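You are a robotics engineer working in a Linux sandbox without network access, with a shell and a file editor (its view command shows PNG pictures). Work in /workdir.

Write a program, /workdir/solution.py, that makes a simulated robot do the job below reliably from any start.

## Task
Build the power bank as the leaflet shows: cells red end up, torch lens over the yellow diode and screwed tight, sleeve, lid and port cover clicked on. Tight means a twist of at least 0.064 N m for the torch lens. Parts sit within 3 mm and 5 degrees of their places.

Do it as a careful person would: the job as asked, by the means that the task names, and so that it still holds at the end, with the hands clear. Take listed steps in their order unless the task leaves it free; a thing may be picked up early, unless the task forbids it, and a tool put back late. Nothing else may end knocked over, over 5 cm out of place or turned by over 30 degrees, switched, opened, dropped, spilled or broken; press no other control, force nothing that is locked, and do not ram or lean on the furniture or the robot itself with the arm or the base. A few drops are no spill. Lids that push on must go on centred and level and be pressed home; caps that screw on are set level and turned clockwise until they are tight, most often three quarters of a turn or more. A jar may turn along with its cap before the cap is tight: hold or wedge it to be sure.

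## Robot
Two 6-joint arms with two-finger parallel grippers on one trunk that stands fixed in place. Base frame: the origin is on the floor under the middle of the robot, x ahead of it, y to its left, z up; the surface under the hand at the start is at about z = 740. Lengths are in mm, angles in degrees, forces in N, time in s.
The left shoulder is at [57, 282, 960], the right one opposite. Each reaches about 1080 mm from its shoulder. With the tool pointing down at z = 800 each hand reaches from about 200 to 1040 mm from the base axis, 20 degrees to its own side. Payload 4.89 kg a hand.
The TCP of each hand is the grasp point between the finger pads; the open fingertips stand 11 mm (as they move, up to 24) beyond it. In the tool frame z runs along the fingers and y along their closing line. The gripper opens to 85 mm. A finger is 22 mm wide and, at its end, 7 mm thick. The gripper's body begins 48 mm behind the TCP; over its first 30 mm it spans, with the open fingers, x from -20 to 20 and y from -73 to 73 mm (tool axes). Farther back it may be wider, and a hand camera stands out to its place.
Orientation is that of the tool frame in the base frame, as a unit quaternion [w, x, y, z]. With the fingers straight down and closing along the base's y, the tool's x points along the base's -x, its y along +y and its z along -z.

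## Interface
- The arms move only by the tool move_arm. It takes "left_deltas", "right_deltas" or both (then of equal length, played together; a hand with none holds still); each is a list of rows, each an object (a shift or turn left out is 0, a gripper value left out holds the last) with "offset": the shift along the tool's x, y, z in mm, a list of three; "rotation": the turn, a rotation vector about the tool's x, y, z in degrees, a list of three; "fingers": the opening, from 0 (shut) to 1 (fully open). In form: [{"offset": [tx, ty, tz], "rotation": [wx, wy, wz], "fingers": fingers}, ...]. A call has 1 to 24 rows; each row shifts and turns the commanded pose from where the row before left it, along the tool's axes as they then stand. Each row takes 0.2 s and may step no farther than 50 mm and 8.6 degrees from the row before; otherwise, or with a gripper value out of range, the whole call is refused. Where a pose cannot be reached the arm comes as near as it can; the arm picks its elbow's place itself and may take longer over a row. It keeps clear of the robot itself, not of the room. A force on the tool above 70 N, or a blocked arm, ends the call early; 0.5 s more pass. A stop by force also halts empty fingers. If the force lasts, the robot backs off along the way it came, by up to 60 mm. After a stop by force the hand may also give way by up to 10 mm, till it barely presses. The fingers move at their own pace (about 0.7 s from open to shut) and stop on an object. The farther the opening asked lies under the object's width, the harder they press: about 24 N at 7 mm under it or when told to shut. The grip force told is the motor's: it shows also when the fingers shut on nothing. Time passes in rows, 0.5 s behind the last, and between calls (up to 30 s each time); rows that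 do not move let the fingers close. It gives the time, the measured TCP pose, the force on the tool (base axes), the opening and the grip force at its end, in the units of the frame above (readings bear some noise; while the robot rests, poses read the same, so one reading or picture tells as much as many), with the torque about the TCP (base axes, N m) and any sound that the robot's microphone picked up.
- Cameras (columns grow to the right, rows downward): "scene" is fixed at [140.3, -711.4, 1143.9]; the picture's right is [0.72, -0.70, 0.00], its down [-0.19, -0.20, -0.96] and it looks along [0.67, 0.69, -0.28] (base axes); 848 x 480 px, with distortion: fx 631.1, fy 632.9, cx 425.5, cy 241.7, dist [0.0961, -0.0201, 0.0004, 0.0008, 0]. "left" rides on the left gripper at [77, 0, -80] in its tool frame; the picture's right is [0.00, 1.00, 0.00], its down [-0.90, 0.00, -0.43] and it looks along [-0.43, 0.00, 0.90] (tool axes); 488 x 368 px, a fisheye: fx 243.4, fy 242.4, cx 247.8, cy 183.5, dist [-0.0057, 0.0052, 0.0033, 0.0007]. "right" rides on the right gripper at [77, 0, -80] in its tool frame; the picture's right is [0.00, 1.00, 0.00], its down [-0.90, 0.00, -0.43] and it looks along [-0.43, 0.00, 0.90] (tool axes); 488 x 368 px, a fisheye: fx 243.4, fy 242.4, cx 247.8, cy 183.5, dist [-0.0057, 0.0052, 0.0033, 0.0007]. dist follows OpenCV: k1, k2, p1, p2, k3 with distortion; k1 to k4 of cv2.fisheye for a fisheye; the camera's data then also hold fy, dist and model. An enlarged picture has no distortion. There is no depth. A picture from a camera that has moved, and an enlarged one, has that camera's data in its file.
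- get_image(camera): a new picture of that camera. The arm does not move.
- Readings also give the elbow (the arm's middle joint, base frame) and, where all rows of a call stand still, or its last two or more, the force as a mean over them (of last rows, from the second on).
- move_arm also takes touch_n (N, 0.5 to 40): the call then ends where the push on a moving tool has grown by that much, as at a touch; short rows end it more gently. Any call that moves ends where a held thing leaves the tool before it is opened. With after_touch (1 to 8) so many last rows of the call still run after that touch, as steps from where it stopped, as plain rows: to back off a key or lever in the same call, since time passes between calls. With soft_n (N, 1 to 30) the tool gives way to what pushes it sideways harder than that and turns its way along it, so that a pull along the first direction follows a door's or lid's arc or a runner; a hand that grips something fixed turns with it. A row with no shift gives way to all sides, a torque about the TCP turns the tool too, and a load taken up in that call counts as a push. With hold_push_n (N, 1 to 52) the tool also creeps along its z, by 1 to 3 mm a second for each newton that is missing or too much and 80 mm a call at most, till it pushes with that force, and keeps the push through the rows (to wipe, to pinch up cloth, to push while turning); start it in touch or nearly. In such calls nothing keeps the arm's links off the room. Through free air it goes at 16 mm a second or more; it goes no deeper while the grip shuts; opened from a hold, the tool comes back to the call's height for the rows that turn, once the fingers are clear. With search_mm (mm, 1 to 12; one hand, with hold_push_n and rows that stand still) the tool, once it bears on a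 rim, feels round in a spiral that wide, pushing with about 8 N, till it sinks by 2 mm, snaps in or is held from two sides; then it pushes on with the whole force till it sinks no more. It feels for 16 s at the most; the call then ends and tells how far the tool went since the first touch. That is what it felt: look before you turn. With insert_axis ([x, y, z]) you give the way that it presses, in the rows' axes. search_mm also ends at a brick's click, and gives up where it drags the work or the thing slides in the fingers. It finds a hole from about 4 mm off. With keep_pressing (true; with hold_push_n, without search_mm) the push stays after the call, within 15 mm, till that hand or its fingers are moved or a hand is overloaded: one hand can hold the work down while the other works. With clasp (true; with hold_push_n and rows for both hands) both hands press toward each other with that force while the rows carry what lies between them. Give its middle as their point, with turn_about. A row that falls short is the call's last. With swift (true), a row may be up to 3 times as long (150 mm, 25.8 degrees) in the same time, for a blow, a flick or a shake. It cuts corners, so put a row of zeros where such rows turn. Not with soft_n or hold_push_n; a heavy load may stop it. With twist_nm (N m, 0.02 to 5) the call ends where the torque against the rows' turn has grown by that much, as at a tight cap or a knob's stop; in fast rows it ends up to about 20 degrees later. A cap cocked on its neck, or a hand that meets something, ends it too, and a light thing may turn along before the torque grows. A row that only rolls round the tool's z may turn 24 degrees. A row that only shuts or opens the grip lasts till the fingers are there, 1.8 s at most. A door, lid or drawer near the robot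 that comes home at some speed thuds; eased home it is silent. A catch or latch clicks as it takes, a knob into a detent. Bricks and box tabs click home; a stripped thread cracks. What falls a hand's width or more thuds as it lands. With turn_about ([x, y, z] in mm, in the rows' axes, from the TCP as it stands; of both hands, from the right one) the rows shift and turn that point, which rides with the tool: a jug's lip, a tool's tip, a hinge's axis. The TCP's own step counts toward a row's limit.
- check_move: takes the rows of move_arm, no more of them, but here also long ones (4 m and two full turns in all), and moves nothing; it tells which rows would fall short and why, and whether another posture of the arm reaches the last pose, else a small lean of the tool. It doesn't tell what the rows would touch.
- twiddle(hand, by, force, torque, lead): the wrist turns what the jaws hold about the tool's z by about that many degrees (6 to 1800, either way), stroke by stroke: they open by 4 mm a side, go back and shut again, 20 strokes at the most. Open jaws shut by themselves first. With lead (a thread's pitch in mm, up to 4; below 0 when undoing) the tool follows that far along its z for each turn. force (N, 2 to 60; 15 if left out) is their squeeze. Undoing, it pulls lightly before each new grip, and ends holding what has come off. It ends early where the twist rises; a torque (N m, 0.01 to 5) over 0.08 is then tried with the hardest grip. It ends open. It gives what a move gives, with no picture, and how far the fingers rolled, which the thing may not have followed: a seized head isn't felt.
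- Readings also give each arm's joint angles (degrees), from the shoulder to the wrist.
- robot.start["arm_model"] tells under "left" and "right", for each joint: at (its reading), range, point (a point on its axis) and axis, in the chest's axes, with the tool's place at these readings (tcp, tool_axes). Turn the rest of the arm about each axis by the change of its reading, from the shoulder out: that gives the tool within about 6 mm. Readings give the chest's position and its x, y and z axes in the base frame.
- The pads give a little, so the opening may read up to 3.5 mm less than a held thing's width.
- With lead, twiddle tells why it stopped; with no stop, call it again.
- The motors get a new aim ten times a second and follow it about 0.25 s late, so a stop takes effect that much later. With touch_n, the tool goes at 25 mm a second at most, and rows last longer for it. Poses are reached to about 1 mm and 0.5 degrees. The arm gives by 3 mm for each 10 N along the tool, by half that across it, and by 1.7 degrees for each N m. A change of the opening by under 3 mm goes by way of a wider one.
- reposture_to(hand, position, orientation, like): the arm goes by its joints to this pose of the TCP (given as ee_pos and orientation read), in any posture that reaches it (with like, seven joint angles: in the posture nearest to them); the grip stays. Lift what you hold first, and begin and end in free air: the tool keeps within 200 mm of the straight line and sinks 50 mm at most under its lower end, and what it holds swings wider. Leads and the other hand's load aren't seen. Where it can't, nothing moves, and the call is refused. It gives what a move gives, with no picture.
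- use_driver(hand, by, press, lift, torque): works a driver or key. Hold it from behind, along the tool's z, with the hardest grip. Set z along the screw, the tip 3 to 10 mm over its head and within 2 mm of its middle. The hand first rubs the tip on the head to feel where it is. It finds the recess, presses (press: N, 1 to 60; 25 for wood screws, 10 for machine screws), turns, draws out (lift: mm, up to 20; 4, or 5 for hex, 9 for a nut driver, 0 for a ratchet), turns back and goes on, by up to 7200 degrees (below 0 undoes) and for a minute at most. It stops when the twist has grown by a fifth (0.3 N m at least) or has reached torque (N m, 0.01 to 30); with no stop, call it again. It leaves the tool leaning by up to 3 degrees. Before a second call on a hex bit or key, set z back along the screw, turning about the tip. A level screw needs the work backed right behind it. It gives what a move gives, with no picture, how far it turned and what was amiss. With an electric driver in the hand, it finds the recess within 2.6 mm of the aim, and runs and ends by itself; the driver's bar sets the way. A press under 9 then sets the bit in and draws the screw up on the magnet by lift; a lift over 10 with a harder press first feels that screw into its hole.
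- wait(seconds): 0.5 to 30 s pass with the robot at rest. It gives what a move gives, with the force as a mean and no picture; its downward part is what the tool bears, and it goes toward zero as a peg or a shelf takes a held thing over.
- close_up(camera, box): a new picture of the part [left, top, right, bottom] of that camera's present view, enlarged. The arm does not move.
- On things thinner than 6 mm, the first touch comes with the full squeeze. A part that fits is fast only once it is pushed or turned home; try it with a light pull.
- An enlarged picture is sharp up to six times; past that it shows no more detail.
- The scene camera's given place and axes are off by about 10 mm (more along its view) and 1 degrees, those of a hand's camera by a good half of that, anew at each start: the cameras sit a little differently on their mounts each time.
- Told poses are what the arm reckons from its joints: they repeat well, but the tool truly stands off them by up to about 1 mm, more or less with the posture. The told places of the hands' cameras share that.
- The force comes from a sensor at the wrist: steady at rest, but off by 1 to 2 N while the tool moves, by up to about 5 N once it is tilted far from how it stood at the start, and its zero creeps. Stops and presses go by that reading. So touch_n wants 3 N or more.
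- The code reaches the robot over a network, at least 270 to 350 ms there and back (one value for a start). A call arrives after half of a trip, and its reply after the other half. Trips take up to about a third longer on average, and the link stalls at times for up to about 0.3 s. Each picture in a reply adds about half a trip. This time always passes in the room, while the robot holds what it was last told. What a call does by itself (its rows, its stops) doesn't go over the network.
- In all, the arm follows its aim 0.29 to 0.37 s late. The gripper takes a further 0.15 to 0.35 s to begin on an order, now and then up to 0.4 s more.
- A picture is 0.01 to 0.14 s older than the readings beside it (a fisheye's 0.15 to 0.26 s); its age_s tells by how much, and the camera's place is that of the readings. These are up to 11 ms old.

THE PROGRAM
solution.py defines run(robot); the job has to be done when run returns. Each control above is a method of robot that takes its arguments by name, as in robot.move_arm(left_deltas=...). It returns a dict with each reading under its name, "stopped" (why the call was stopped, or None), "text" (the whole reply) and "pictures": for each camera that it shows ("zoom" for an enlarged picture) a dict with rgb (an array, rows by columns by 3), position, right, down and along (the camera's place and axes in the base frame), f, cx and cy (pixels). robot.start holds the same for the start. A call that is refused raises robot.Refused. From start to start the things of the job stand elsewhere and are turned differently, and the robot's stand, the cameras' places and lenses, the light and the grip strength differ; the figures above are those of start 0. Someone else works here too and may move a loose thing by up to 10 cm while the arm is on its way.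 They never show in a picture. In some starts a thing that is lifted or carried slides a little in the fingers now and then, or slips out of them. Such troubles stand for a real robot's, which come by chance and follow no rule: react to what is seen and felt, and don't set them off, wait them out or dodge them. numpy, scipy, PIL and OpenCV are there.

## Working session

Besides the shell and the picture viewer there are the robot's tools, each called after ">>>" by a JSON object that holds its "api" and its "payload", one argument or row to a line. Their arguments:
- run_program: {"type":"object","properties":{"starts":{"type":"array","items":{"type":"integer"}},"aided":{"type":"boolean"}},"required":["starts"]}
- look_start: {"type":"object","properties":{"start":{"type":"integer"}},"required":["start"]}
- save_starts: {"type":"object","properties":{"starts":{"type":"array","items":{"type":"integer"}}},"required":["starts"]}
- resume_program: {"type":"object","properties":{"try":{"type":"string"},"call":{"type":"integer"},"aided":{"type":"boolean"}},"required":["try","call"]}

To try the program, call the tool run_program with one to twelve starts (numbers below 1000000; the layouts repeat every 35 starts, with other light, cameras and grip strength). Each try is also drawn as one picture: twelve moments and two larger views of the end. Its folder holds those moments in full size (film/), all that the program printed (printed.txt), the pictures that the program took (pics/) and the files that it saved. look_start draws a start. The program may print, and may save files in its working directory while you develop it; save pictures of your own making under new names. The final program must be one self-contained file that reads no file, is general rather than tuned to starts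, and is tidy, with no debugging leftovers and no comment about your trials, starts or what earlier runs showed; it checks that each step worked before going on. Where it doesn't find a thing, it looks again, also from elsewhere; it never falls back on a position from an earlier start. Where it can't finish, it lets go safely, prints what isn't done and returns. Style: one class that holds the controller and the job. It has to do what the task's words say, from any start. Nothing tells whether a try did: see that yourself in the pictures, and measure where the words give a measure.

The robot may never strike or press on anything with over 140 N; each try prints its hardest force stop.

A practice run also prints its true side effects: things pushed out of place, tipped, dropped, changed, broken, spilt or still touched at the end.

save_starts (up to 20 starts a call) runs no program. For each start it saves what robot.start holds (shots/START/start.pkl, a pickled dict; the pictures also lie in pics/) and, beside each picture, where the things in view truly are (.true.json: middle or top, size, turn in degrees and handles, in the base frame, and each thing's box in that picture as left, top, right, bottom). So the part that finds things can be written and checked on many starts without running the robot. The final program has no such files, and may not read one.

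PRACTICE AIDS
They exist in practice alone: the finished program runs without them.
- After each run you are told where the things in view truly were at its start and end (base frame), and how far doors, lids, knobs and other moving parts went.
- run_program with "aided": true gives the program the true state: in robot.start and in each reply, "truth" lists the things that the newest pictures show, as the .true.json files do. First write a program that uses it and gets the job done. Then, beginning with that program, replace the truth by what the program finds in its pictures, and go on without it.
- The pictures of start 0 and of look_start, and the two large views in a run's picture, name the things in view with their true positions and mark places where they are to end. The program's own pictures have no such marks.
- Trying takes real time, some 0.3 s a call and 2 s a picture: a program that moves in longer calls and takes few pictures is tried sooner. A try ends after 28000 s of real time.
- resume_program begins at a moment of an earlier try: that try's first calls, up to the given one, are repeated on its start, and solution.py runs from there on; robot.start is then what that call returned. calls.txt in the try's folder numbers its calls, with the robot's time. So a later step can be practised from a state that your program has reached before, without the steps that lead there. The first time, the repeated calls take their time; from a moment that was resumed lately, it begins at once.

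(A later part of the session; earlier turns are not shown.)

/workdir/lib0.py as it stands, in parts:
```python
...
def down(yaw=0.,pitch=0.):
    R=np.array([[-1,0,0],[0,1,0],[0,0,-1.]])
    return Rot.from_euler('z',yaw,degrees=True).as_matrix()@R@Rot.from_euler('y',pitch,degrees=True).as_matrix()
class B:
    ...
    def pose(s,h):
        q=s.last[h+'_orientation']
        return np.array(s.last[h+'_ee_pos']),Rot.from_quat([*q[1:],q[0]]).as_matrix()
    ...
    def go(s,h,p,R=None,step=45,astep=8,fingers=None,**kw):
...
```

```bash
cd /workdir; head -c 5000 runs/004_start0/printed.txt; ls runs/004_start0/pics; cat > mont.py <<'E'
import cv2,glob,numpy as np,sys
def mont(files,out,cols=4,scale=1.0):
    ims=[cv2.imread(f) for f in files]
    ims=[cv2.resize(i,None,fx=scale,fy=scale,interpolation=cv2.INTER_CUBIC if scale>1 else cv2.INTER_AREA) for i in ims]
    H=max(i.shape[0] for i in ims);W=max(i.shape[1] for i in ims)
    cols=min(cols,len(ims))
    rows=(len(ims)+cols-1)//cols
    M=np.zeros((rows*H,cols*W,3),np.uint8)
    for k,(i,f) in enumerate(zip(ims,files)):
        cv2.putText(i,f.split('/')[-1][:-4],(4,16),0,0.5,(0,255,255),1)
        M[k//cols*H:k//cols*H+i.shape[0],k%cols*W:k%cols*W+i.shape[1]]=i
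    cv2.imwrite(out,M)
if __name__=='__main__':
    mont(sys.argv[3:],'/workdir/tmp/a.png',int(sys.argv[1]),float(sys.argv[2]))
E
python3 mont.py 3 1.2 $(ls runs/004_start0/pics/*.png | grep -v 000_)
```

```text
t2.9 right want [850. -40. 850.] at [849.4, -40.0, 849.5] q [-0.001, 0.0, 1.0, -0.001] F [0.2, -0.5, -0.4] T [0.07, 0.01, -0.01] w 85.1 g 0.1 stop None pics [] {"right joints allow a turn about the tool's z of": [150.0, -190.0]}
time: 2.9
left_ee_pos: [643.9, 273.8, 984.0]
left_orientation: [0.0, 0.001, 1.0, 0.0]
left_wrist_force: [0.1, 0.1, -0.1]
left_ft_torque: [0.0, 0.01, 0.01]
left_grip_width: 85.1
left_grip_force: 0.1
left_joint angles: [1.2, 16.6, 0.0, 94.6, 111.1, 90.0, 1.1]
left_elbow: [181.1, 411.1, 1367.0]
right_ee_pos: [849.4, -40.0, 849.5]
right_orientation: [-0.001, 0.0, 1.0, -0.001]
right_wrist_force: [0.2, -0.5, -0.4]
right_ft_torque: [0.07, 0.01, -0.01]
right_grip_width: 85.1
right_grip_force: 0.1
right_joint angles: [16.9, 63.1, 0.0, 35.8, 98.8, 90.0, 16.9]
right_elbow: [421.0, -303.2, 1151.9]
right joints allow a turn about the tool's z of: [150.0, -190.0]
chest position: [0.0, 0.3, 959.9]
chest axes: [[1.0, 0.0001, -0.0001], [-0.0001, 1.0, 0.0], [0.0001, 0.0, 1.0]]
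taken
{'position': array([772.3, -40.2, 930.6]), 'right': array([-1.e-04,  1.e+00,  2.e-04]), 'down': array([ 9.019e-01, -1.000e-04,  4.320e-01]), 'along': array([ 4.320e-01,  2.000e-04, -9.019e-01]), 'f': 307.4, 'cx': 239.0, 'cy': 260.5, 'age_s': 0.176, 'rgb': (488, 488, 3)}
{'name': 'minus plate', 'centre': [760.0, -200.0, 757.0], 'size': [107.0, 43.0, 2.0], 'yaw': -90.0, 'tilt': 0, 'foot_top_z': [756.0, 758.0]}
{'name': 'deep cell holder', 'centre': [755.0, -356.0, 763.0], 'size': [110.0, 46.0, 30.0], 'yaw': -87.0, 'tilt': 0, 'foot_top_z': [748.0, 778.0]}
{'name': 'battery cell', 'centre': [745.0, 255.0, 780.0], 'size': [18.0, 18.0, 65.0], 'yaw': -90.0, 'tilt': 0, 'foot_top_z': [748.0, 813.0]}
{'name': 'shallow cell holder', 'centre': [634.0, -77.0, 750.0], 'size': [110.0, 46.0, 20.0], 'yaw': 63.0, 'tilt': 0, 'foot_top_z': [740.0, 759.0]}
{'name': 'plus plate', 'centre': [842.0, -340.0, 757.0], 'size': [107.0, 43.0, 2.0], 'yaw': -90.0, 'tilt': 0, 'foot_top_z': [756.0, 758.0]}
{'name': 'circuit board', 'centre': [925.0, -200.0, 760.0], 'size': [98.0, 36.0, 7.0], 'yaw': -90.0, 'tilt': 0, 'foot_top_z': [756.0, 763.0]}
{'name': 'case sleeve', 'centre': [915.0, 240.0, 785.0], 'size': [116.0, 52.0, 74.0], 'yaw': -90.0, 'tilt': 0, 'foot_top_z': [748.0, 822.0]}
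{'position': array([772.3, -40.2, 930.7]), 'right': array([-1.e-04,  1.e+00,  2.e-04]), 'down': array([0.9019, 0.    , 0.432 ]), 'along': array([ 4.320e-01,  2.000e-04, -9.019e-01]), 'f': 113.8, 'cx': 243.8, 'cy': 243.8, 'age_s': 0.159, 'rgb': (488, 488, 3)}
t7.0 right want [ 925. -330.  850.] at [924.4, -329.8, 849.5] q [0.0, 0.0, 1.0, 0.001] F [-1.0, -0.5, -0.8] T [0.06, -0.13, -0.01] w 85.1 g 0.1 stop None pics [] {"right joints allow a turn about the tool's z of": [170.0, -170.0]}
{'position': array([ 847.5, -329.7,  930.5]), 'right': array([2.e-04, 1.e+00, 2.e-04]), 'down': array([ 9.021e-01, -3.000e-04,  4.317e-01]), 'along': array([ 0.4317, -0.    , -0.9021]), 'f': 307.4, 'cx': 239.0, 'cy': 260.5, 'age_s': 0.158, 'rgb': (488, 488, 3)}
t9.3 right want [ 925. -200.  830.] at [924.7, -199.3, 829.9] q [0.0, 0.0, 1.0, -0.001] F [-0.1, -0.9, 0.0] T [0.12, -0.05, -0.01] w 85.1 g 0.1 stop None pics [] {"right joints allow a turn about the tool's z of": [170.0, -180.0]}
{'position': array([ 847.5, -199.2,  910.9]), 'right': array([ 2.e-04,  1.e+00, -0.e+00]), 'down': array([ 9.020e-01, -2.000e-04,  4.318e-01]), 'along': array([ 4.318e-01, -1.000e-04, -9.020e-01]), 'f': 307.4, 'cx': 239.0, 'cy': 260.5, 'age_s': 0.168, 'rgb': (488, 488, 3)}
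t12.7 right want [634. -77. 830.] at [633.5, -76.6, 829.9] q [0.002, 0.0, 1.0, 0.0] F [-0.1, -0.5, -0.7] T [0.09, -0.02, 0.0] w 85.1 g 0.3 stop None pics [] {"right joints allow a turn about the tool's z of": [150.0, -190.0]}
{'position': array([556.8, -76.7, 910.6]), 'right': array([-0.e+00,  1.e+00,  2.e-04]), 'down': array([0.9016, 0.    , 0.4326]), 'along': array([ 4.326e-01,  2.000e-04, -9.016e-01]), 'f': 307.4, 'cx': 239.0, 'cy': 260.5, 'age_s': 0.171, 'rgb': (488, 488, 3)}
t15.7 right want [ 600. -300. 1000.] at [599.1, -299.6, 1000.0] q [0.002, 0.0, 1.0, 0.001] F [-0.3, -0.2, -0.8] T [0.02, -0.04, -0.02] w 85.1 g 0.1 stop None pics [] {"right joints allow a turn about the tool's z of": [170.0, -170.0]}
t18.4 left want [915.  95. 880.] at [912.6, 95.5, 879.1] q [0.002, 0.001, 1.0, -0.002] F [0.2, 0.0, 0.2] T [-0.02, 0.02, 0.0] w 85.1 g 0.0 stop None pics [] {"left joints allow a turn about the tool's z of": [0.0, 0.0]}
{'position': array([835.6,  96.2, 958.8]), 'right': array([ 0.0012,  1.    , -0.0039]), 'down': array([9.009e-01, 6.000e-04, 4.342e-01]), 'along': array([ 0.4342, -0.004 , -0.9009]), 'f': 307.4, 'cx': 239.0, 'cy': 260.5, 'age_s': 0.212, 'rgb': (488, 488, 3)}
t20.8 left want [915. 240. 900.] at [914.8, 240.5, 899.8] q [0.001, 0.0, 1.0, -0.002] F [-0.1, 0.2, 0.6] T [-0.01, -0.02, 0.0] w 85.1 g 0.1 stop None pics [] {"left joints allow a turn about the tool's z of": [170.0, -170.0]}
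{'position': array([837.9, 240.5, 979.4]),000_left.json
000_left.png
000_right.json
000_right.png
000_scene.json
000_scene.png
002_right.json
002_right.png
003_zoom.json
003_zoom.png
004_zoom.json
004_zoom.png
007_zoom.json
007_zoom.png
009_zoom.json
009_zoom.png
012_zoom.json
012_zoom.png
016_zoom.json
016_zoom.png
018_zoom.json
018_zoom.png
020_zoom.json
020_zoom.png
```

View /workdir/tmp/a.png

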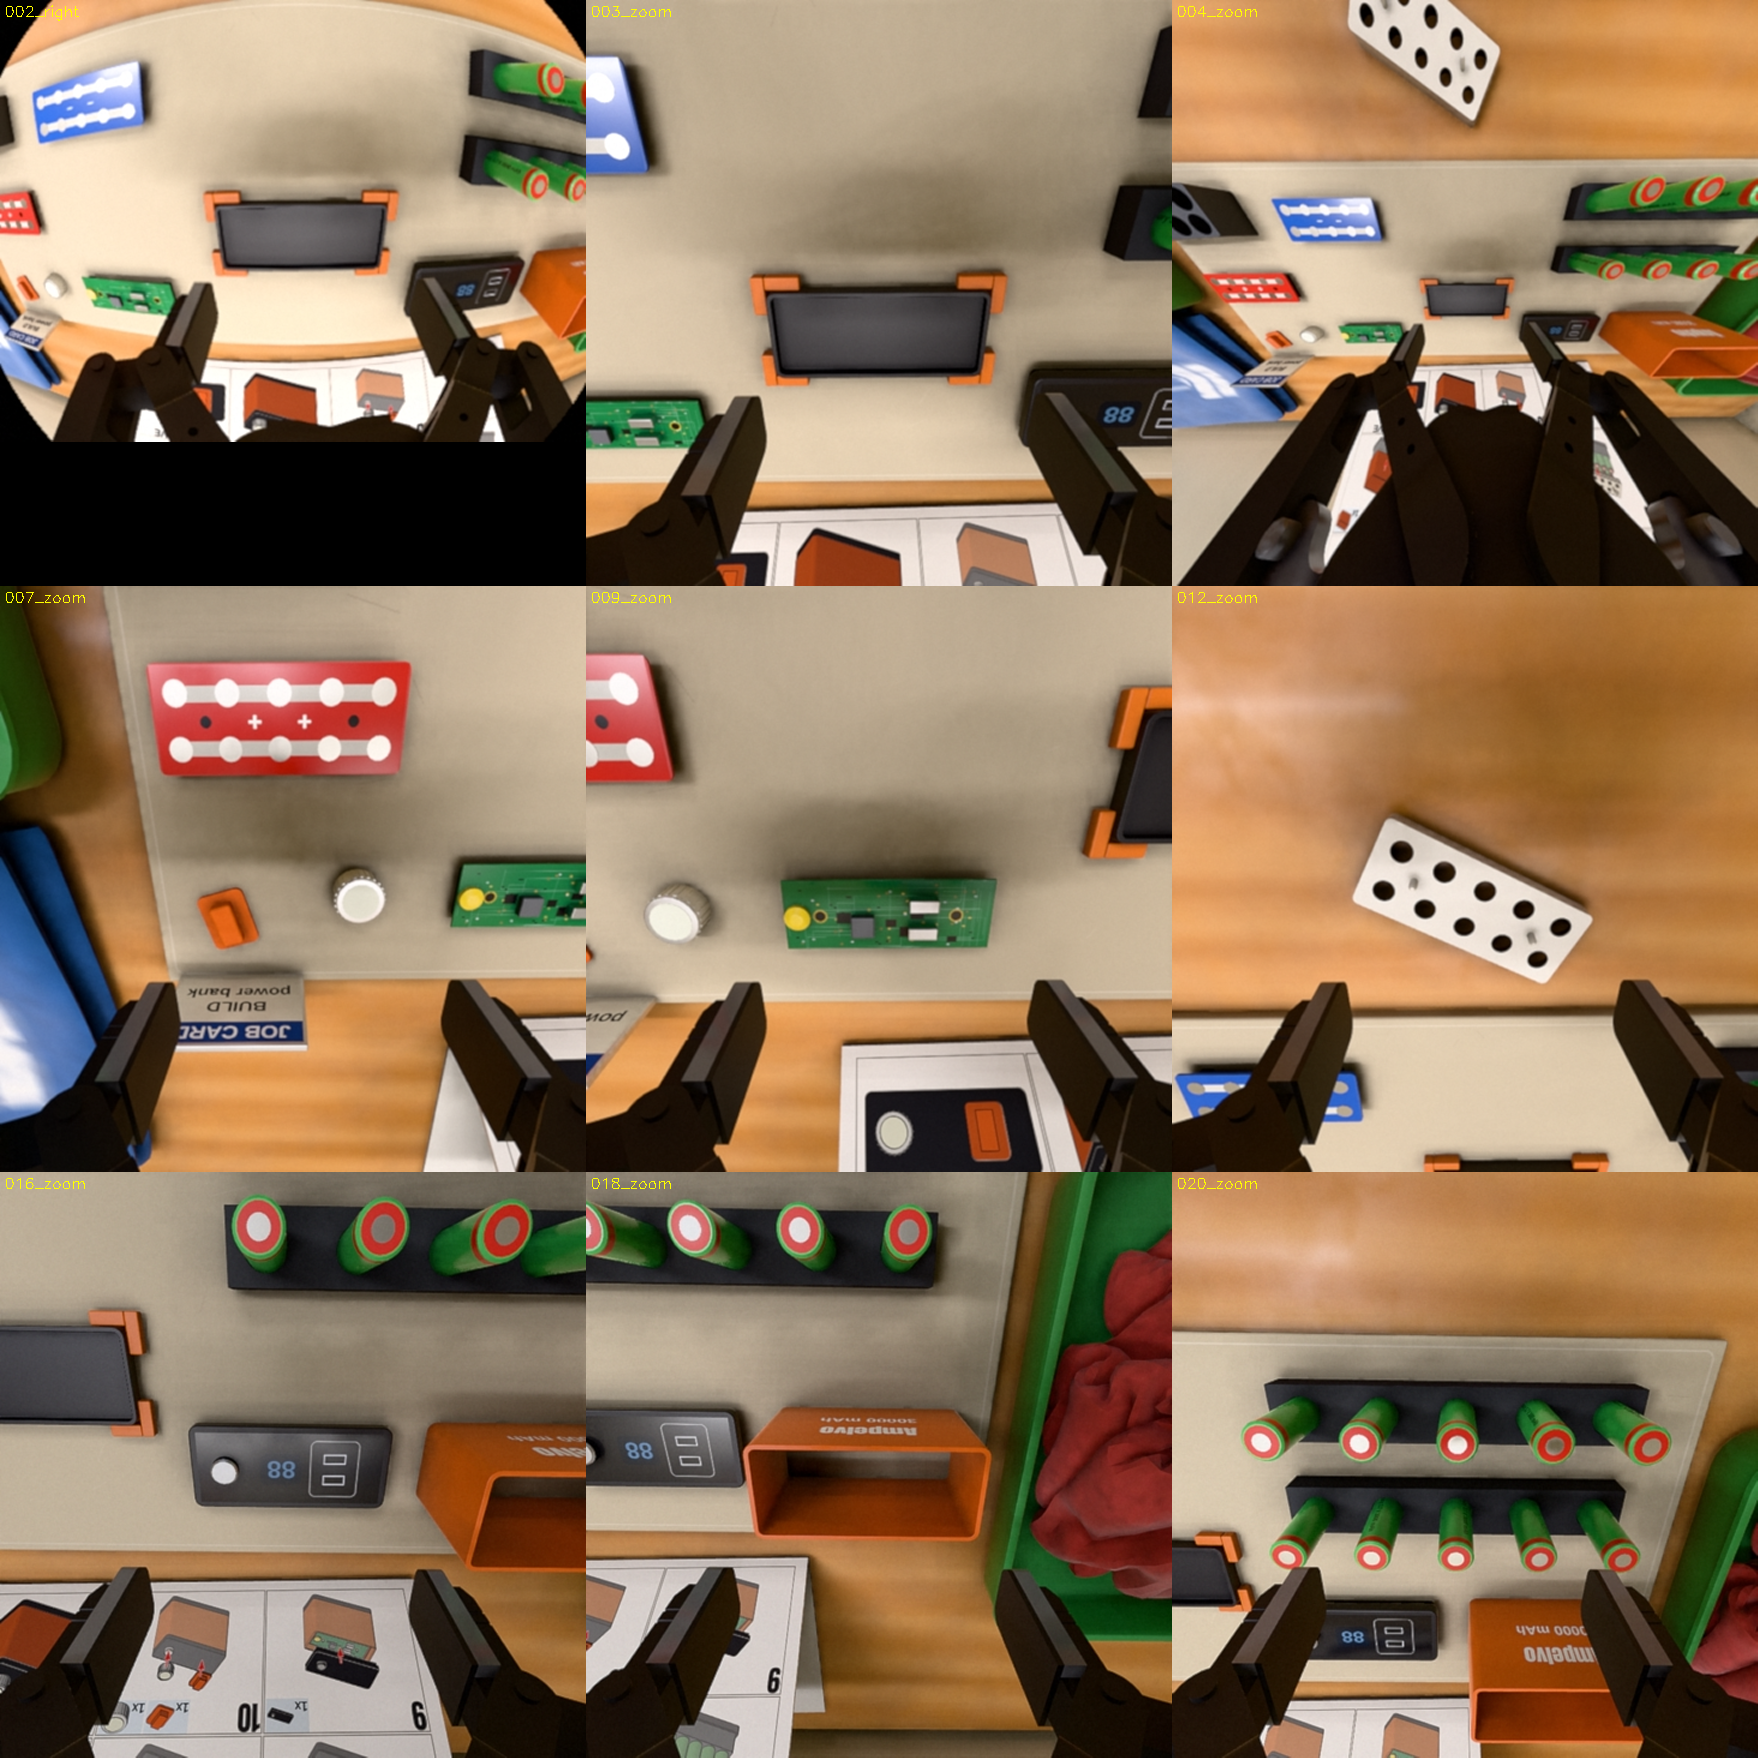

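```bash
cd /workdir; cat >> lib0.py <<'E'
    def fine(s,h,p,R=None,n=2,**kw):
        p=np.array(p,float)
        if R is None: R=s.cmd[h][1]
        s.cmd[h]=s.pose(h); s.go(h,p,R,**kw)
        for i in range(n):
            s.cmd[h]=s.pose(h)
            if np.linalg.norm(s.cmd[h][0]-p)<0.2: break
            s.go(h,p,R)
    def zoom(s,h,P,rad,tag=''):
        p,R=s.pose(h)
        c=p+R@[77,0,-80.5]; a=np.radians(25.6)
        Rc=R@np.array([[0,1,0],[-np.cos(a),0,-np.sin(a)],[-np.sin(a),0,np.cos(a)]]).T
        v=Rc.T@(np.array(P)-c); d=np.linalg.norm(v); th=np.arccos(v[2]/d); ph=np.arctan2(v[1],v[0])
        k=s.K[h]; u=k['cx']+k['f']*th*np.cos(ph); w=k['cy']+k['f']*th*np.sin(ph); r=k['f']*np.arctan(rad/d)
        box=[int(max(0,u-r)),int(max(0,w-r)),int(min(488,u+r)),int(min(368,w+r))]
        rep=s.r.close_up(camera=h,box=box); z=rep['pictures']['zoom']
        z['tag']=tag; z['hand']=h; z['tool']=(p,R); z['truth']=rep.get('truth'); s.shots.append(z)
        print('zoom',tag,box,z['f'],z['cx'],z['cy'])
        return z
    shots=[]
    K={}
    def view(s,h,P,yaw,pitch,dist,rad,ang=15,tag=''):
        R=down(yaw,pitch); a=np.radians(ang)
        tcp=np.array(P)-R@(np.array([77,0,-80.5])+dist*np.array([-np.sin(a),0,np.cos(a)]))
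        s.cmd[h]=s.pose(h)
        s.go(h,tcp,R)
        return s.zoom(h,P,rad,tag)
    def save(s,name='shots.pkl'):
        pickle.dump(s.shots,open(name,'wb'))
E
cat lib0.py > solution.py; cat >> solution.py <<'E'
def run(robot):
    b=B(robot); b.K=robot.start['pictures']
    h='right'
    b.go('left',[500,450,1000])
    P=[760,-200,758]
    for yaw,pitch,dist,ang in [(0,0,190,15),(60,0,190,15),(120,0,190,25),(60,20,200,10),(0,-20,220,20),(-60,0,260,5),(-120,0,190,15),(-90,20,200,20),(-90,-20,200,20),(0,20,200,0)]:
        b.view(h,P,yaw,pitch,dist,75,ang,'minus')
    for name,P,rad in [('plus',[842,-340,758],70),('deep',[755,-356,778],70),('lens',[925,-310,755],30),('cover',[925,-380,752],30),('board',[925,-200,758],65),('tray',[850,-40,752],80),('shallow',[634,-77,752],70)]:
        b.view(h,P,0,0,165,rad,8,name)
        b.view(h,P,0,-25,185,rad,22,name)
        b.view(h,P,80,-20,185,rad,22,name)
    b.go('right',[600,-300,1000],down(0))
    h='left'
    for name,P,rad in [('lid',[915,95,760],75),('sleeve',[915,240,822],75),('cell',[745,171,800],50)]:
        b.view(h,P,0,-10,200,rad,8,name)
        b.view(h,P,0,-30,200,rad,22,name)
    b.go('left',[500,450,1000],down(0))
    b.save()
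E
python3 - <<'E'
import sys; sys.path.insert(0,'/workdir')
from lib0 import *
print(down(0,-20)[:,2], down(0,20)[:,2])
E
```

```text
[ 0.34202014  0.         -0.93969262] [-0.34202014  0.         -0.93969262]
```

```bash
cd /workdir; sed -i 's/b.view(h,P,0,0,165,rad,8,name)/b.view(h,P,0,-8 if P[0]>900 else 0,170,rad,18 if P[0]>900 else 8,name)/; s/b.view(h,P,0,-10,200,rad,8,name)/b.view(h,P,0,-12,200,rad,15,name)/' solution.py
```

```text
(no output)
```

>>> {"api": "run_program", "payload": {
  "starts": [0]
}}

```text
start 0: the program ran to its end; ended at 126 s after 77 calls; force stops 0; side effects: none; picture: runs/005_start0/film.png
truly, at the start (base frame, mm): minus plate middle [760.0, -200.0, 757.0], turned -90.0 degrees; deep cell holder middle [755.0, -356.0, 763.0], turned -87.0 degrees; battery cell middle [745.0, 255.0, 780.0], turned -90.0 degrees; battery cell middle [745.0, 213.0, 780.0], turned -43.0 degrees; battery cell middle [745.0, 171.0, 780.0], turned 4.0 degrees; battery cell middle [745.0, 129.0, 780.0], turned 51.0 degrees; battery cell middle [745.0, 87.0, 780.0], turned 98.0 degrees; battery cell middle [805.0, 255.0, 780.0], turned 145.0 degrees; battery cell middle [805.0, 213.0, 780.0], turned -168.0 degrees; battery cell middle [805.0, 171.0, 780.0], turned -121.0 degrees; battery cell middle [805.0, 129.0, 780.0], turned -74.0 degrees; battery cell middle [805.0, 87.0, 780.0], turned -27.0 degrees; shallow cell holder middle [634.0, -77.0, 750.0], turned 63.0 degrees; plus plate middle [842.0, -340.0, 757.0], turned -90.0 degrees; circuit board middle [925.0, -200.0, 760.0], turned -90.0 degrees; case sleeve middle [915.0, 240.0, 785.0], turned -90.0 degrees
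truly, at the end (base frame, mm): minus plate middle [760.0, -200.0, 757.0], turned -90.0 degrees; deep cell holder middle [755.0, -356.0, 763.0], turned -87.0 degrees; battery cell middle [745.0, 255.0, 780.0], turned -90.0 degrees; battery cell middle [745.0, 213.0, 780.0], turned -43.0 degrees; battery cell middle [745.0, 171.0, 780.0], turned 4.0 degrees; battery cell middle [745.0, 129.0, 780.0], turned 51.0 degrees; battery cell middle [745.0, 87.0, 780.0], turned 98.0 degrees; battery cell middle [805.0, 255.0, 780.0], turned 145.0 degrees; battery cell middle [805.0, 213.0, 780.0], turned -168.0 degrees; battery cell middle [805.0, 171.0, 780.0], turned -121.0 degrees; battery cell middle [805.0, 129.0, 780.0], turned -74.0 degrees; battery cell middle [805.0, 87.0, 780.0], turned -27.0 degrees; shallow cell holder middle [634.0, -77.0, 750.0], turned 63.0 degrees; plus plate middle [842.0, -340.0, 757.0], turned -90.0 degrees; circuit board middle [925.0, -200.0, 760.0], turned -90.0 degrees; case sleeve middle [915.0, 240.0, 785.0], turned -90.0 degrees
zoom shallow [159, 79, 335, 255] 601.2 246.2 293.6
t103.4 right want [ 629.8 -100.5  840.2] at [629.6, -101.0, 840.7] q [0.133, -0.634, 0.753, 0.113] F [-1.2, 1.2, -1.9] T [-0.12, -0.16, -0.1] w 85.1 g 0.0 stop None pics [] {"right joints allow a turn about the tool's z of": [240.0, -100.0]}
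zoom shallow [159, 80, 335, 255] 602.0 246.2 292.1
t107.3 right want [ 600. -300. 1000.] at [600.0, -300.1, 999.9] q [-0.001, -0.001, 1.0, 0.001] F [-0.3, 0.0, -0.9] T [-0.01, -0.03, -0.02] w 85.1 g 0.0 stop None pics [] {"right joints allow a turn about the tool's z of": [170.0, -170.0]}
t111.1 left want [916.3  95.  875.5] at [916.0, 95.6, 874.2] q [0.103, 0.0, 0.995, 0.002] F [0.1, 0.1, 0.3] T [-0.03, 0.02, 0.03] w 85.1 g 0.0 stop None pics [] {"left joints allow a turn about the tool's z of": [180.0, -160.0]}
zoom lid [158, 52, 334, 227] 575.3 249.3 372.4
t113.3 left want [864.3  95.  851.9] at [864.9, 95.0, 852.0] q [0.261, 0.0, 0.965, -0.003] F [1.2, 0.8, -0.1] T [-0.09, 0.12, -0.03] w 85.1 g 0.0 stop None pics [] {"left joints allow a turn about the tool's z of": [180.0, -160.0]}
zoom lid [160, 79, 336, 254] 600.9 243.1 294.8
t115.7 left want [916.3 240.  937.5] at [915.8, 239.9, 937.9] q [0.103, 0.001, 0.995, 0.0] F [0.2, 0.1, -0.6] T [-0.02, 0.01, 0.0] w 85.1 g 0.1 stop None pics [] {"left joints allow a turn about the tool's z of": [170.0, -170.0]}
zoom sleeve [160, 52, 334, 226] 582.6 246.3 374.9
t118.0 left want [864.3 240.  913.9] at [864.3, 239.4, 914.3] q [0.26, -0.002, 0.966, 0.001] F [1.0, 0.7, -0.5] T [-0.07, 0.07, -0.03] w 85.1 g 0.0 stop None pics [] {"left joints allow a turn about the tool's z of": [170.0, -170.0]}
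zoom sleeve [160, 80, 335, 254] 605.7 244.8 293.6
t120.4 left want [746.3 171.  915.5] at [746.3, 171.2, 915.2] q [0.105, -0.002, 0.995, 0.004] F [0.2, 0.2, 0.0] T [-0.03, 0.05, -0.01] w 85.1 g 0.0 stop None pics [] {"left joints allow a turn about the tool's z of": [180.0, -160.0]}
zoom cell [186, 78, 306, 198] 904.9 251.5 431.9
t122.7 left want [694.3 171.  891.9] at [694.1, 171.7, 892.4] q [0.258, 0.003, 0.966, -0.004] F [1.0, 1.0, -0.4] T [-0.1, 0.08, -0.06] w 85.1 g 0.2 stop None pics [] {"left joints allow a turn about the tool's z of": [180.0, -160.0]}
zoom cell [188, 108, 307, 227] 944.8 245.1 311.7
t125.8 left want [ 500.  450. 1000.] at [501.4, 451.4, 999.4] q [0.002, 0.002, 1.0, -0.004] F [0.0, -0.1, 0.4] T [0.03, -0.02, -0.01] w 85.1 g 0.0 stop None pics [] {"left joints allow a turn about the tool's z of": [150.0, -190.0]}
```

```bash
cd /workdir; ls runs; ls runs/005*
```

```text
003_start0
004_start0
005_start0
calls.txt
film
film.png
pics
printed.txt
shots.pkl
solution.py
```

```bash
cd /workdir; ls runs/005*/pics/*zoom.png | wc -l; python3 mont.py 4 1.0 $(ls runs/005_start0/pics/*zoom.png | sed -n '14,16p;17,19p;20,22p;23,25p;26,28p;30p')
```

```text
37
```

View /workdir/tmp/a.png

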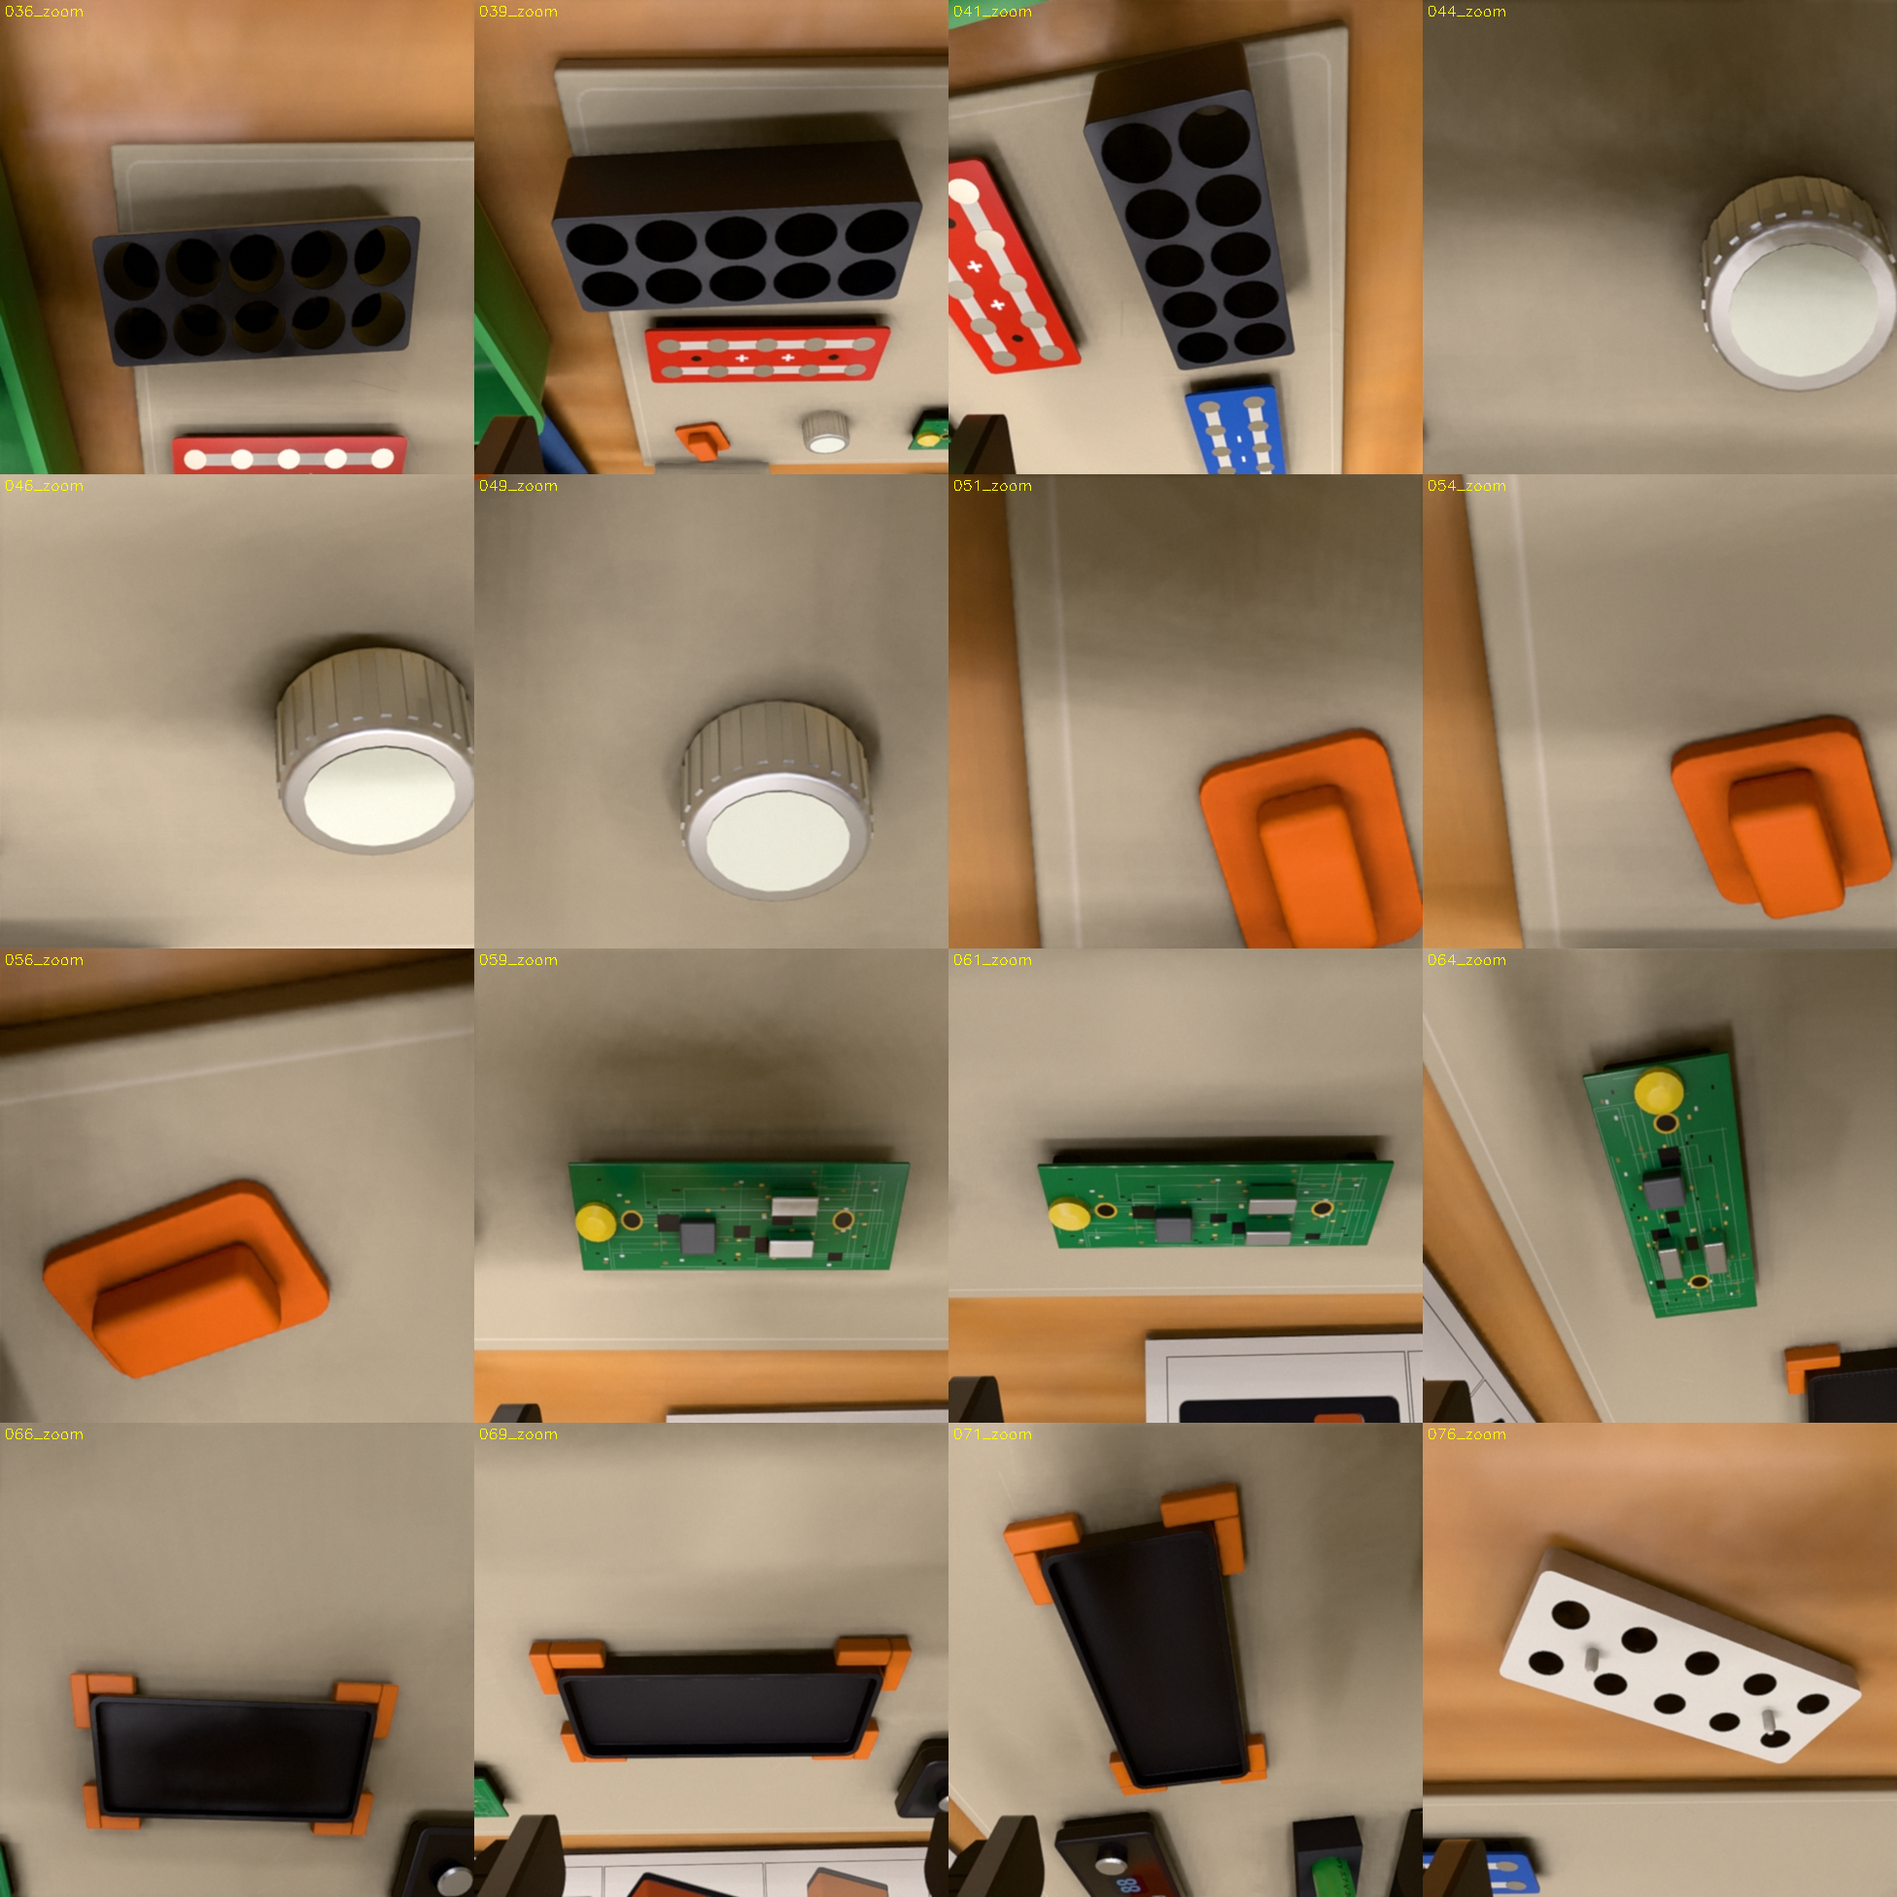

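```bash
cd /workdir; cat > ef.py <<'E'
import numpy as np, cv2, pickle
from scipy.spatial.transform import Rotation as Rot
from scipy.optimize import least_squares
def T6(v):
    T=np.eye(4); T[:3,:3]=Rot.from_rotvec(np.radians(v[3:6])).as_matrix(); T[:3,3]=v[:3]; return T
def camT(z):
    T=np.eye(4); R=np.array([z['right'],z['down'],z['along']]).T; u,_,v=np.linalg.svd(R); T[:3,:3]=u@v; T[:3,3]=z['position']; return T
def proj(z,Tc,P):
    v=(P-Tc[:3,3])@Tc[:3,:3]
    return np.stack([z['cx']+z['f']*v[...,0]/v[...,2],z['cy']+z['f']*v[...,1]/v[...,2]],-1)
def circ(x,y,z,r,w,n=16,zb=None):
    a=(np.arange(n)+.5)*2*np.pi/n; c,s=np.cos(a),np.sin(a)
    return np.c_[x+r*c,y+r*s,z+0*c,c,s,(z if zb is None else zb)+0*c,np.tile(w,(n,1))]
def seg(a,b,z,w,n,zb=None):
    a,b=np.array(a,float),np.array(b,float); t=((np.arange(n)+.5)/n)[:,None]; d=(b-a)/np.linalg.norm(b-a)
    return np.c_[a+t*(b-a),np.full(n,z),np.tile([d[1],-d[0]],(n,1)),np.full(n,z if zb is None else zb),np.tile(w,(n,1))]
def rect(l,b,z,w,m=4,n=(20,10),zb=None,x=0,y=0):
    l,b=l/2,b/2
    return np.r_[seg((x-l+m,y-b),(x+l-m,y-b),z,w,n[0],zb),seg((x+l,y-b+m),(x+l,y+b-m),z,w,n[1],zb),seg((x+l-m,y+b),(x-l+m,y+b),z,w,n[0],zb),seg((x-l,y+b-m),(x-l,y-b+m),z,w,n[1],zb)]
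def world(M,T,Tc):
    c=(Tc[:3,3]-T[:3,3])@T[:3,:3]
    P=M[:,:3].copy(); vis=((c[:2]-P[:,:2])*M[:,3:5]).sum(1)>0
    P[vis,2]=M[vis,5]
    t=np.c_[-M[:,4],M[:,3],0*M[:,0]]
    return P@T[:3,:3].T+T[:3,3],t@T[:3,:3].T
def measure(z,Tc,M,T,L):
    P,t=world(M,T,Tc); u=proj(z,Tc,P); d=proj(z,Tc,P+.1*t)-u; d/=np.linalg.norm(d,axis=1)[:,None]
    n=np.c_[-d[:,1],d[:,0]]
    if 'im' not in z: z['im']=cv2.GaussianBlur(z['rgb'].astype(np.float32),(0,0),0.8)
    s=np.arange(-L-1,L+1.01,.5)
    pr=0
    for k in (-2,0,2):
        q=(u[:,None]+s[None,:,None]*n[:,None]+k*d[:,None]).astype(np.float32)
        pr=pr+cv2.remap(z['im'],q[...,0],q[...,1],cv2.INTER_LINEAR,borderMode=cv2.BORDER_REPLICATE)/3
    f=(pr*M[:,None,6:9]).sum(2); g=f[:,:-4]-f[:,4:]; s=s[2:-2]
    i=np.argmax(g*np.exp(-.5*(s/L)**2),1); i=np.clip(i,1,len(s)-2); r=np.arange(len(i))
    for _ in range(2):
        i=np.clip(i+np.sign(g[r,i+1]-g[r,i-1]).astype(int)*(np.maximum(g[r,i+1],g[r,i-1])>g[r,i]),1,len(s)-2)
    a,b,c=g[r,i-1],g[r,i],g[r,i+1]
    off=s[i]+.5*np.clip(.5*(a-c)/np.minimum(a-2*b+c,-1e-6),-1,1)
    H,W=z['rgb'].shape[:2]
    ok=(b>4)&(u>3).all(1)&(u[:,0]<W-3)&(u[:,1]<H-3)
    return u+off[:,None]*n,n,ok
def bundle(shots,model,dims,pose,he,free_he=False,free_dims=None,Ls=(30,15,8,4,3,3),dof=(0,1,2,3,4,5)):
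    dims=dict(dims); pose=np.array(pose,float); he=np.array(he,float); dof=list(dof)
    for it,L in enumerate(Ls):
        fd=[] if it<2 else list(dims) if free_dims is None else free_dims
        obs=[measure(z,camT(z)@T6(he),model(**dims),T6(pose),L) for z in shots]
        def un(x):
            p=pose.copy(); p[dof]=x[:len(dof)]; k=len(dof)
            h=x[k:k+6] if free_he else he; k+=6*free_he
            return p,h,{**dims,**dict(zip(fd,x[k:]))}
        def res(x):
            p,h,d=un(x); M=model(**d); out=[]
            for z,(q,n,ok) in zip(shots,obs):
                Tc=camT(z)@T6(h); out.append((((proj(z,Tc,world(M,T6(p),Tc)[0])-q)*n).sum(1))[ok])
            return np.concatenate(out)
        x=np.r_[pose[dof],he if free_he else [],[dims[k] for k in fd]]
        r=least_squares(res,x,loss='cauchy',f_scale=max(.5,L/6)); pose,he,dims=un(r.x)
    e=res(r.x); print('pose',pose.round(2),'he',np.round(he,2),{k:round(float(v),2) for k,v in dims.items()},'med',np.median(abs(e)).round(2),'n',len(e))
    return pose,he,dims
def draw(z,he,M,T,scale=1):
    im=cv2.resize(z['rgb'][...,::-1],None,fx=scale,fy=scale); Tc=camT(z)@T6(he)
    for u in proj(z,Tc,world(M,T,Tc)[0]): cv2.circle(im,tuple((((u+.5)*scale-.5)*16).astype(int)),16,(255,0,255),-1,cv2.LINE_AA,4)
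    return im
def ortho(z,he,c,half,res=8,yaw=0):
    Tc=camT(z)@T6(he); gx=np.arange(-half[0],half[0],1/res); gy=np.arange(-half[1],half[1],1/res)
    X,Y=np.meshgrid(gx,-gy); P=np.stack([X,Y,0*X],-1)@Rot.from_euler('z',yaw,degrees=True).as_matrix().T+c
    u=proj(z,Tc,P).astype(np.float32); im=cv2.remap(np.ascontiguousarray(z['rgb'][...,::-1]),u[...,0],u[...,1],cv2.INTER_CUBIC)
    return im
def grid(ims,cols,out='/workdir/tmp/a.png'):
    H=max(i.shape[0] for i in ims);W=max(i.shape[1] for i in ims); rows=(len(ims)+cols-1)//cols
    M=np.zeros((rows*H,cols*W,3),np.uint8)
    for k,i in enumerate(ims): M[k//cols*H:k//cols*H+i.shape[0],k%cols*W:k%cols*W+i.shape[1]]=i
    cv2.imwrite(out,M)
BLUE=np.array([-1,0,1.]);RED=np.array([1,-1,0.]);GREEN=np.array([-1,1,0.]);LUM=np.ones(3)/3
E
cat > m1.py <<'E'
from ef import *
S=pickle.load(open('runs/005_start0/shots.pkl','rb'))
def minus(l,b,px,py,r):
    pads=[circ(i*px,j*py/2,0,r,-BLUE) for i in range(-2,3) for j in(-1,1)]
    pads=[p[abs(p[:,4])>.6] for p in pads]
    return np.concatenate([rect(l,b,0,BLUE)]+pads)
sh=[z for z in S if z['tag']=='minus']
d=dict(l=107,b=43,px=21,py=21,r=4.5)
out=lambda l,b,**k: rect(l,b,0,BLUE)
pose,he,_=bundle(sh,out,d,[760,-200,758,0,0,-90],np.zeros(6),True,[],Ls=(50,30,15,8))
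pose,he,d=bundle(sh,minus,d,pose,he,True,Ls=(6,6,6,4,3))
for z in sh:
    bundle([z],minus,d,pose,he,False,[],Ls=(3,3))
grid([draw(z,he,minus(**d),T6(pose)) for z in sh[:8]],4)
E
python3 m1.py
```

```text
pose [ 7.6064e+02 -1.9965e+02  7.5821e+02  5.1000e-01 -7.4000e-01 -9.0050e+01] he [-6.73 -1.65 -2.29  0.64 -0.16  0.43] {'l': 107.0, 'b': 43.0, 'px': 21.0, 'py': 21.0, 'r': 4.5} med 0.3 n 600
pose [ 7.6073e+02 -1.9970e+02  7.5911e+02  1.5000e-01 -2.6000e-01 -8.9850e+01] he [-7.58 -1.75 -2.42  0.59  0.1   0.3 ] {'l': 106.56, 'b': 42.89, 'px': 21.43, 'py': 21.42, 'r': 5.1} med 0.22 n 1400
pose [ 7.6072e+02 -1.9983e+02  7.5955e+02  4.6000e-01 -2.9000e-01 -8.9810e+01] he [-7.58 -1.75 -2.42  0.59  0.1   0.3 ] {'l': 106.56, 'b': 42.89, 'px': 21.43, 'py': 21.42, 'r': 5.1} med 0.14 n 140
pose [ 7.6074e+02 -1.9971e+02  7.5926e+02 -3.6000e-01 -1.9000e-01 -8.9900e+01] he [-7.58 -1.75 -2.42  0.59  0.1   0.3 ] {'l': 106.56, 'b': 42.89, 'px': 21.43, 'py': 21.42, 'r': 5.1} med 0.1 n 140
pose [ 7.6084e+02 -1.9990e+02  7.5946e+02  4.5000e-01 -9.5000e-01 -8.9830e+01] he [-7.58 -1.75 -2.42  0.59  0.1   0.3 ] {'l': 106.56, 'b': 42.89, 'px': 21.43, 'py': 21.42, 'r': 5.1} med 0.2 n 140
pose [ 7.6065e+02 -1.9942e+02  7.5886e+02 -2.9000e-01 -7.0000e-02 -8.9840e+01] he [-7.58 -1.75 -2.42  0.59  0.1   0.3 ] {'l': 106.56, 'b': 42.89, 'px': 21.43, 'py': 21.42, 'r': 5.1} med 0.1 n 140
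pose [ 7.6080e+02 -1.9947e+02  7.5900e+02 -3.0000e-02 -1.6000e-01 -8.9900e+01] he [-7.58 -1.75 -2.42  0.59  0.1   0.3 ] {'l': 106.56, 'b': 42.89, 'px': 21.43, 'py': 21.42, 'r': 5.1} med 0.16 n 140
pose [ 7.6073e+02 -1.9981e+02  7.5912e+02  2.0000e-01  2.9000e-01 -8.9800e+01] he [-7.58 -1.75 -2.42  0.59  0.1   0.3 ] {'l': 106.56, 'b': 42.89, 'px': 21.43, 'py': 21.42, 'r': 5.1} med 0.07 n 140
pose [ 7.6084e+02 -1.9976e+02  7.5928e+02 -1.3000e-01  3.0000e-02 -8.9810e+01] he [-7.58 -1.75 -2.42  0.59  0.1   0.3 ] {'l': 106.56, 'b': 42.89, 'px': 21.43, 'py': 21.42, 'r': 5.1} med 0.14 n 140
pose [ 7.6072e+02 -1.9971e+02  7.5886e+02 -4.0000e-02  3.0000e-01 -8.9900e+01] he [-7.58 -1.75 -2.42  0.59  0.1   0.3 ] {'l': 106.56, 'b': 42.89, 'px': 21.43, 'py': 21.42, 'r': 5.1} med 0.1 n 140
pose [ 7.6068e+02 -1.9978e+02  7.5882e+02 -1.4000e-01  3.8000e-01 -8.9860e+01] he [-7.58 -1.75 -2.42  0.59  0.1   0.3 ] {'l': 106.56, 'b': 42.89, 'px': 21.43, 'py': 21.42, 'r': 5.1} med 0.24 n 140
pose [ 7.6041e+02 -2.0005e+02  7.5860e+02  3.0000e-01 -5.3000e-01 -8.9860e+01] he [-7.58 -1.75 -2.42  0.59  0.1   0.3 ] {'l': 106.56, 'b': 42.89, 'px': 21.43, 'py': 21.42, 'r': 5.1} med 0.25 n 140
```

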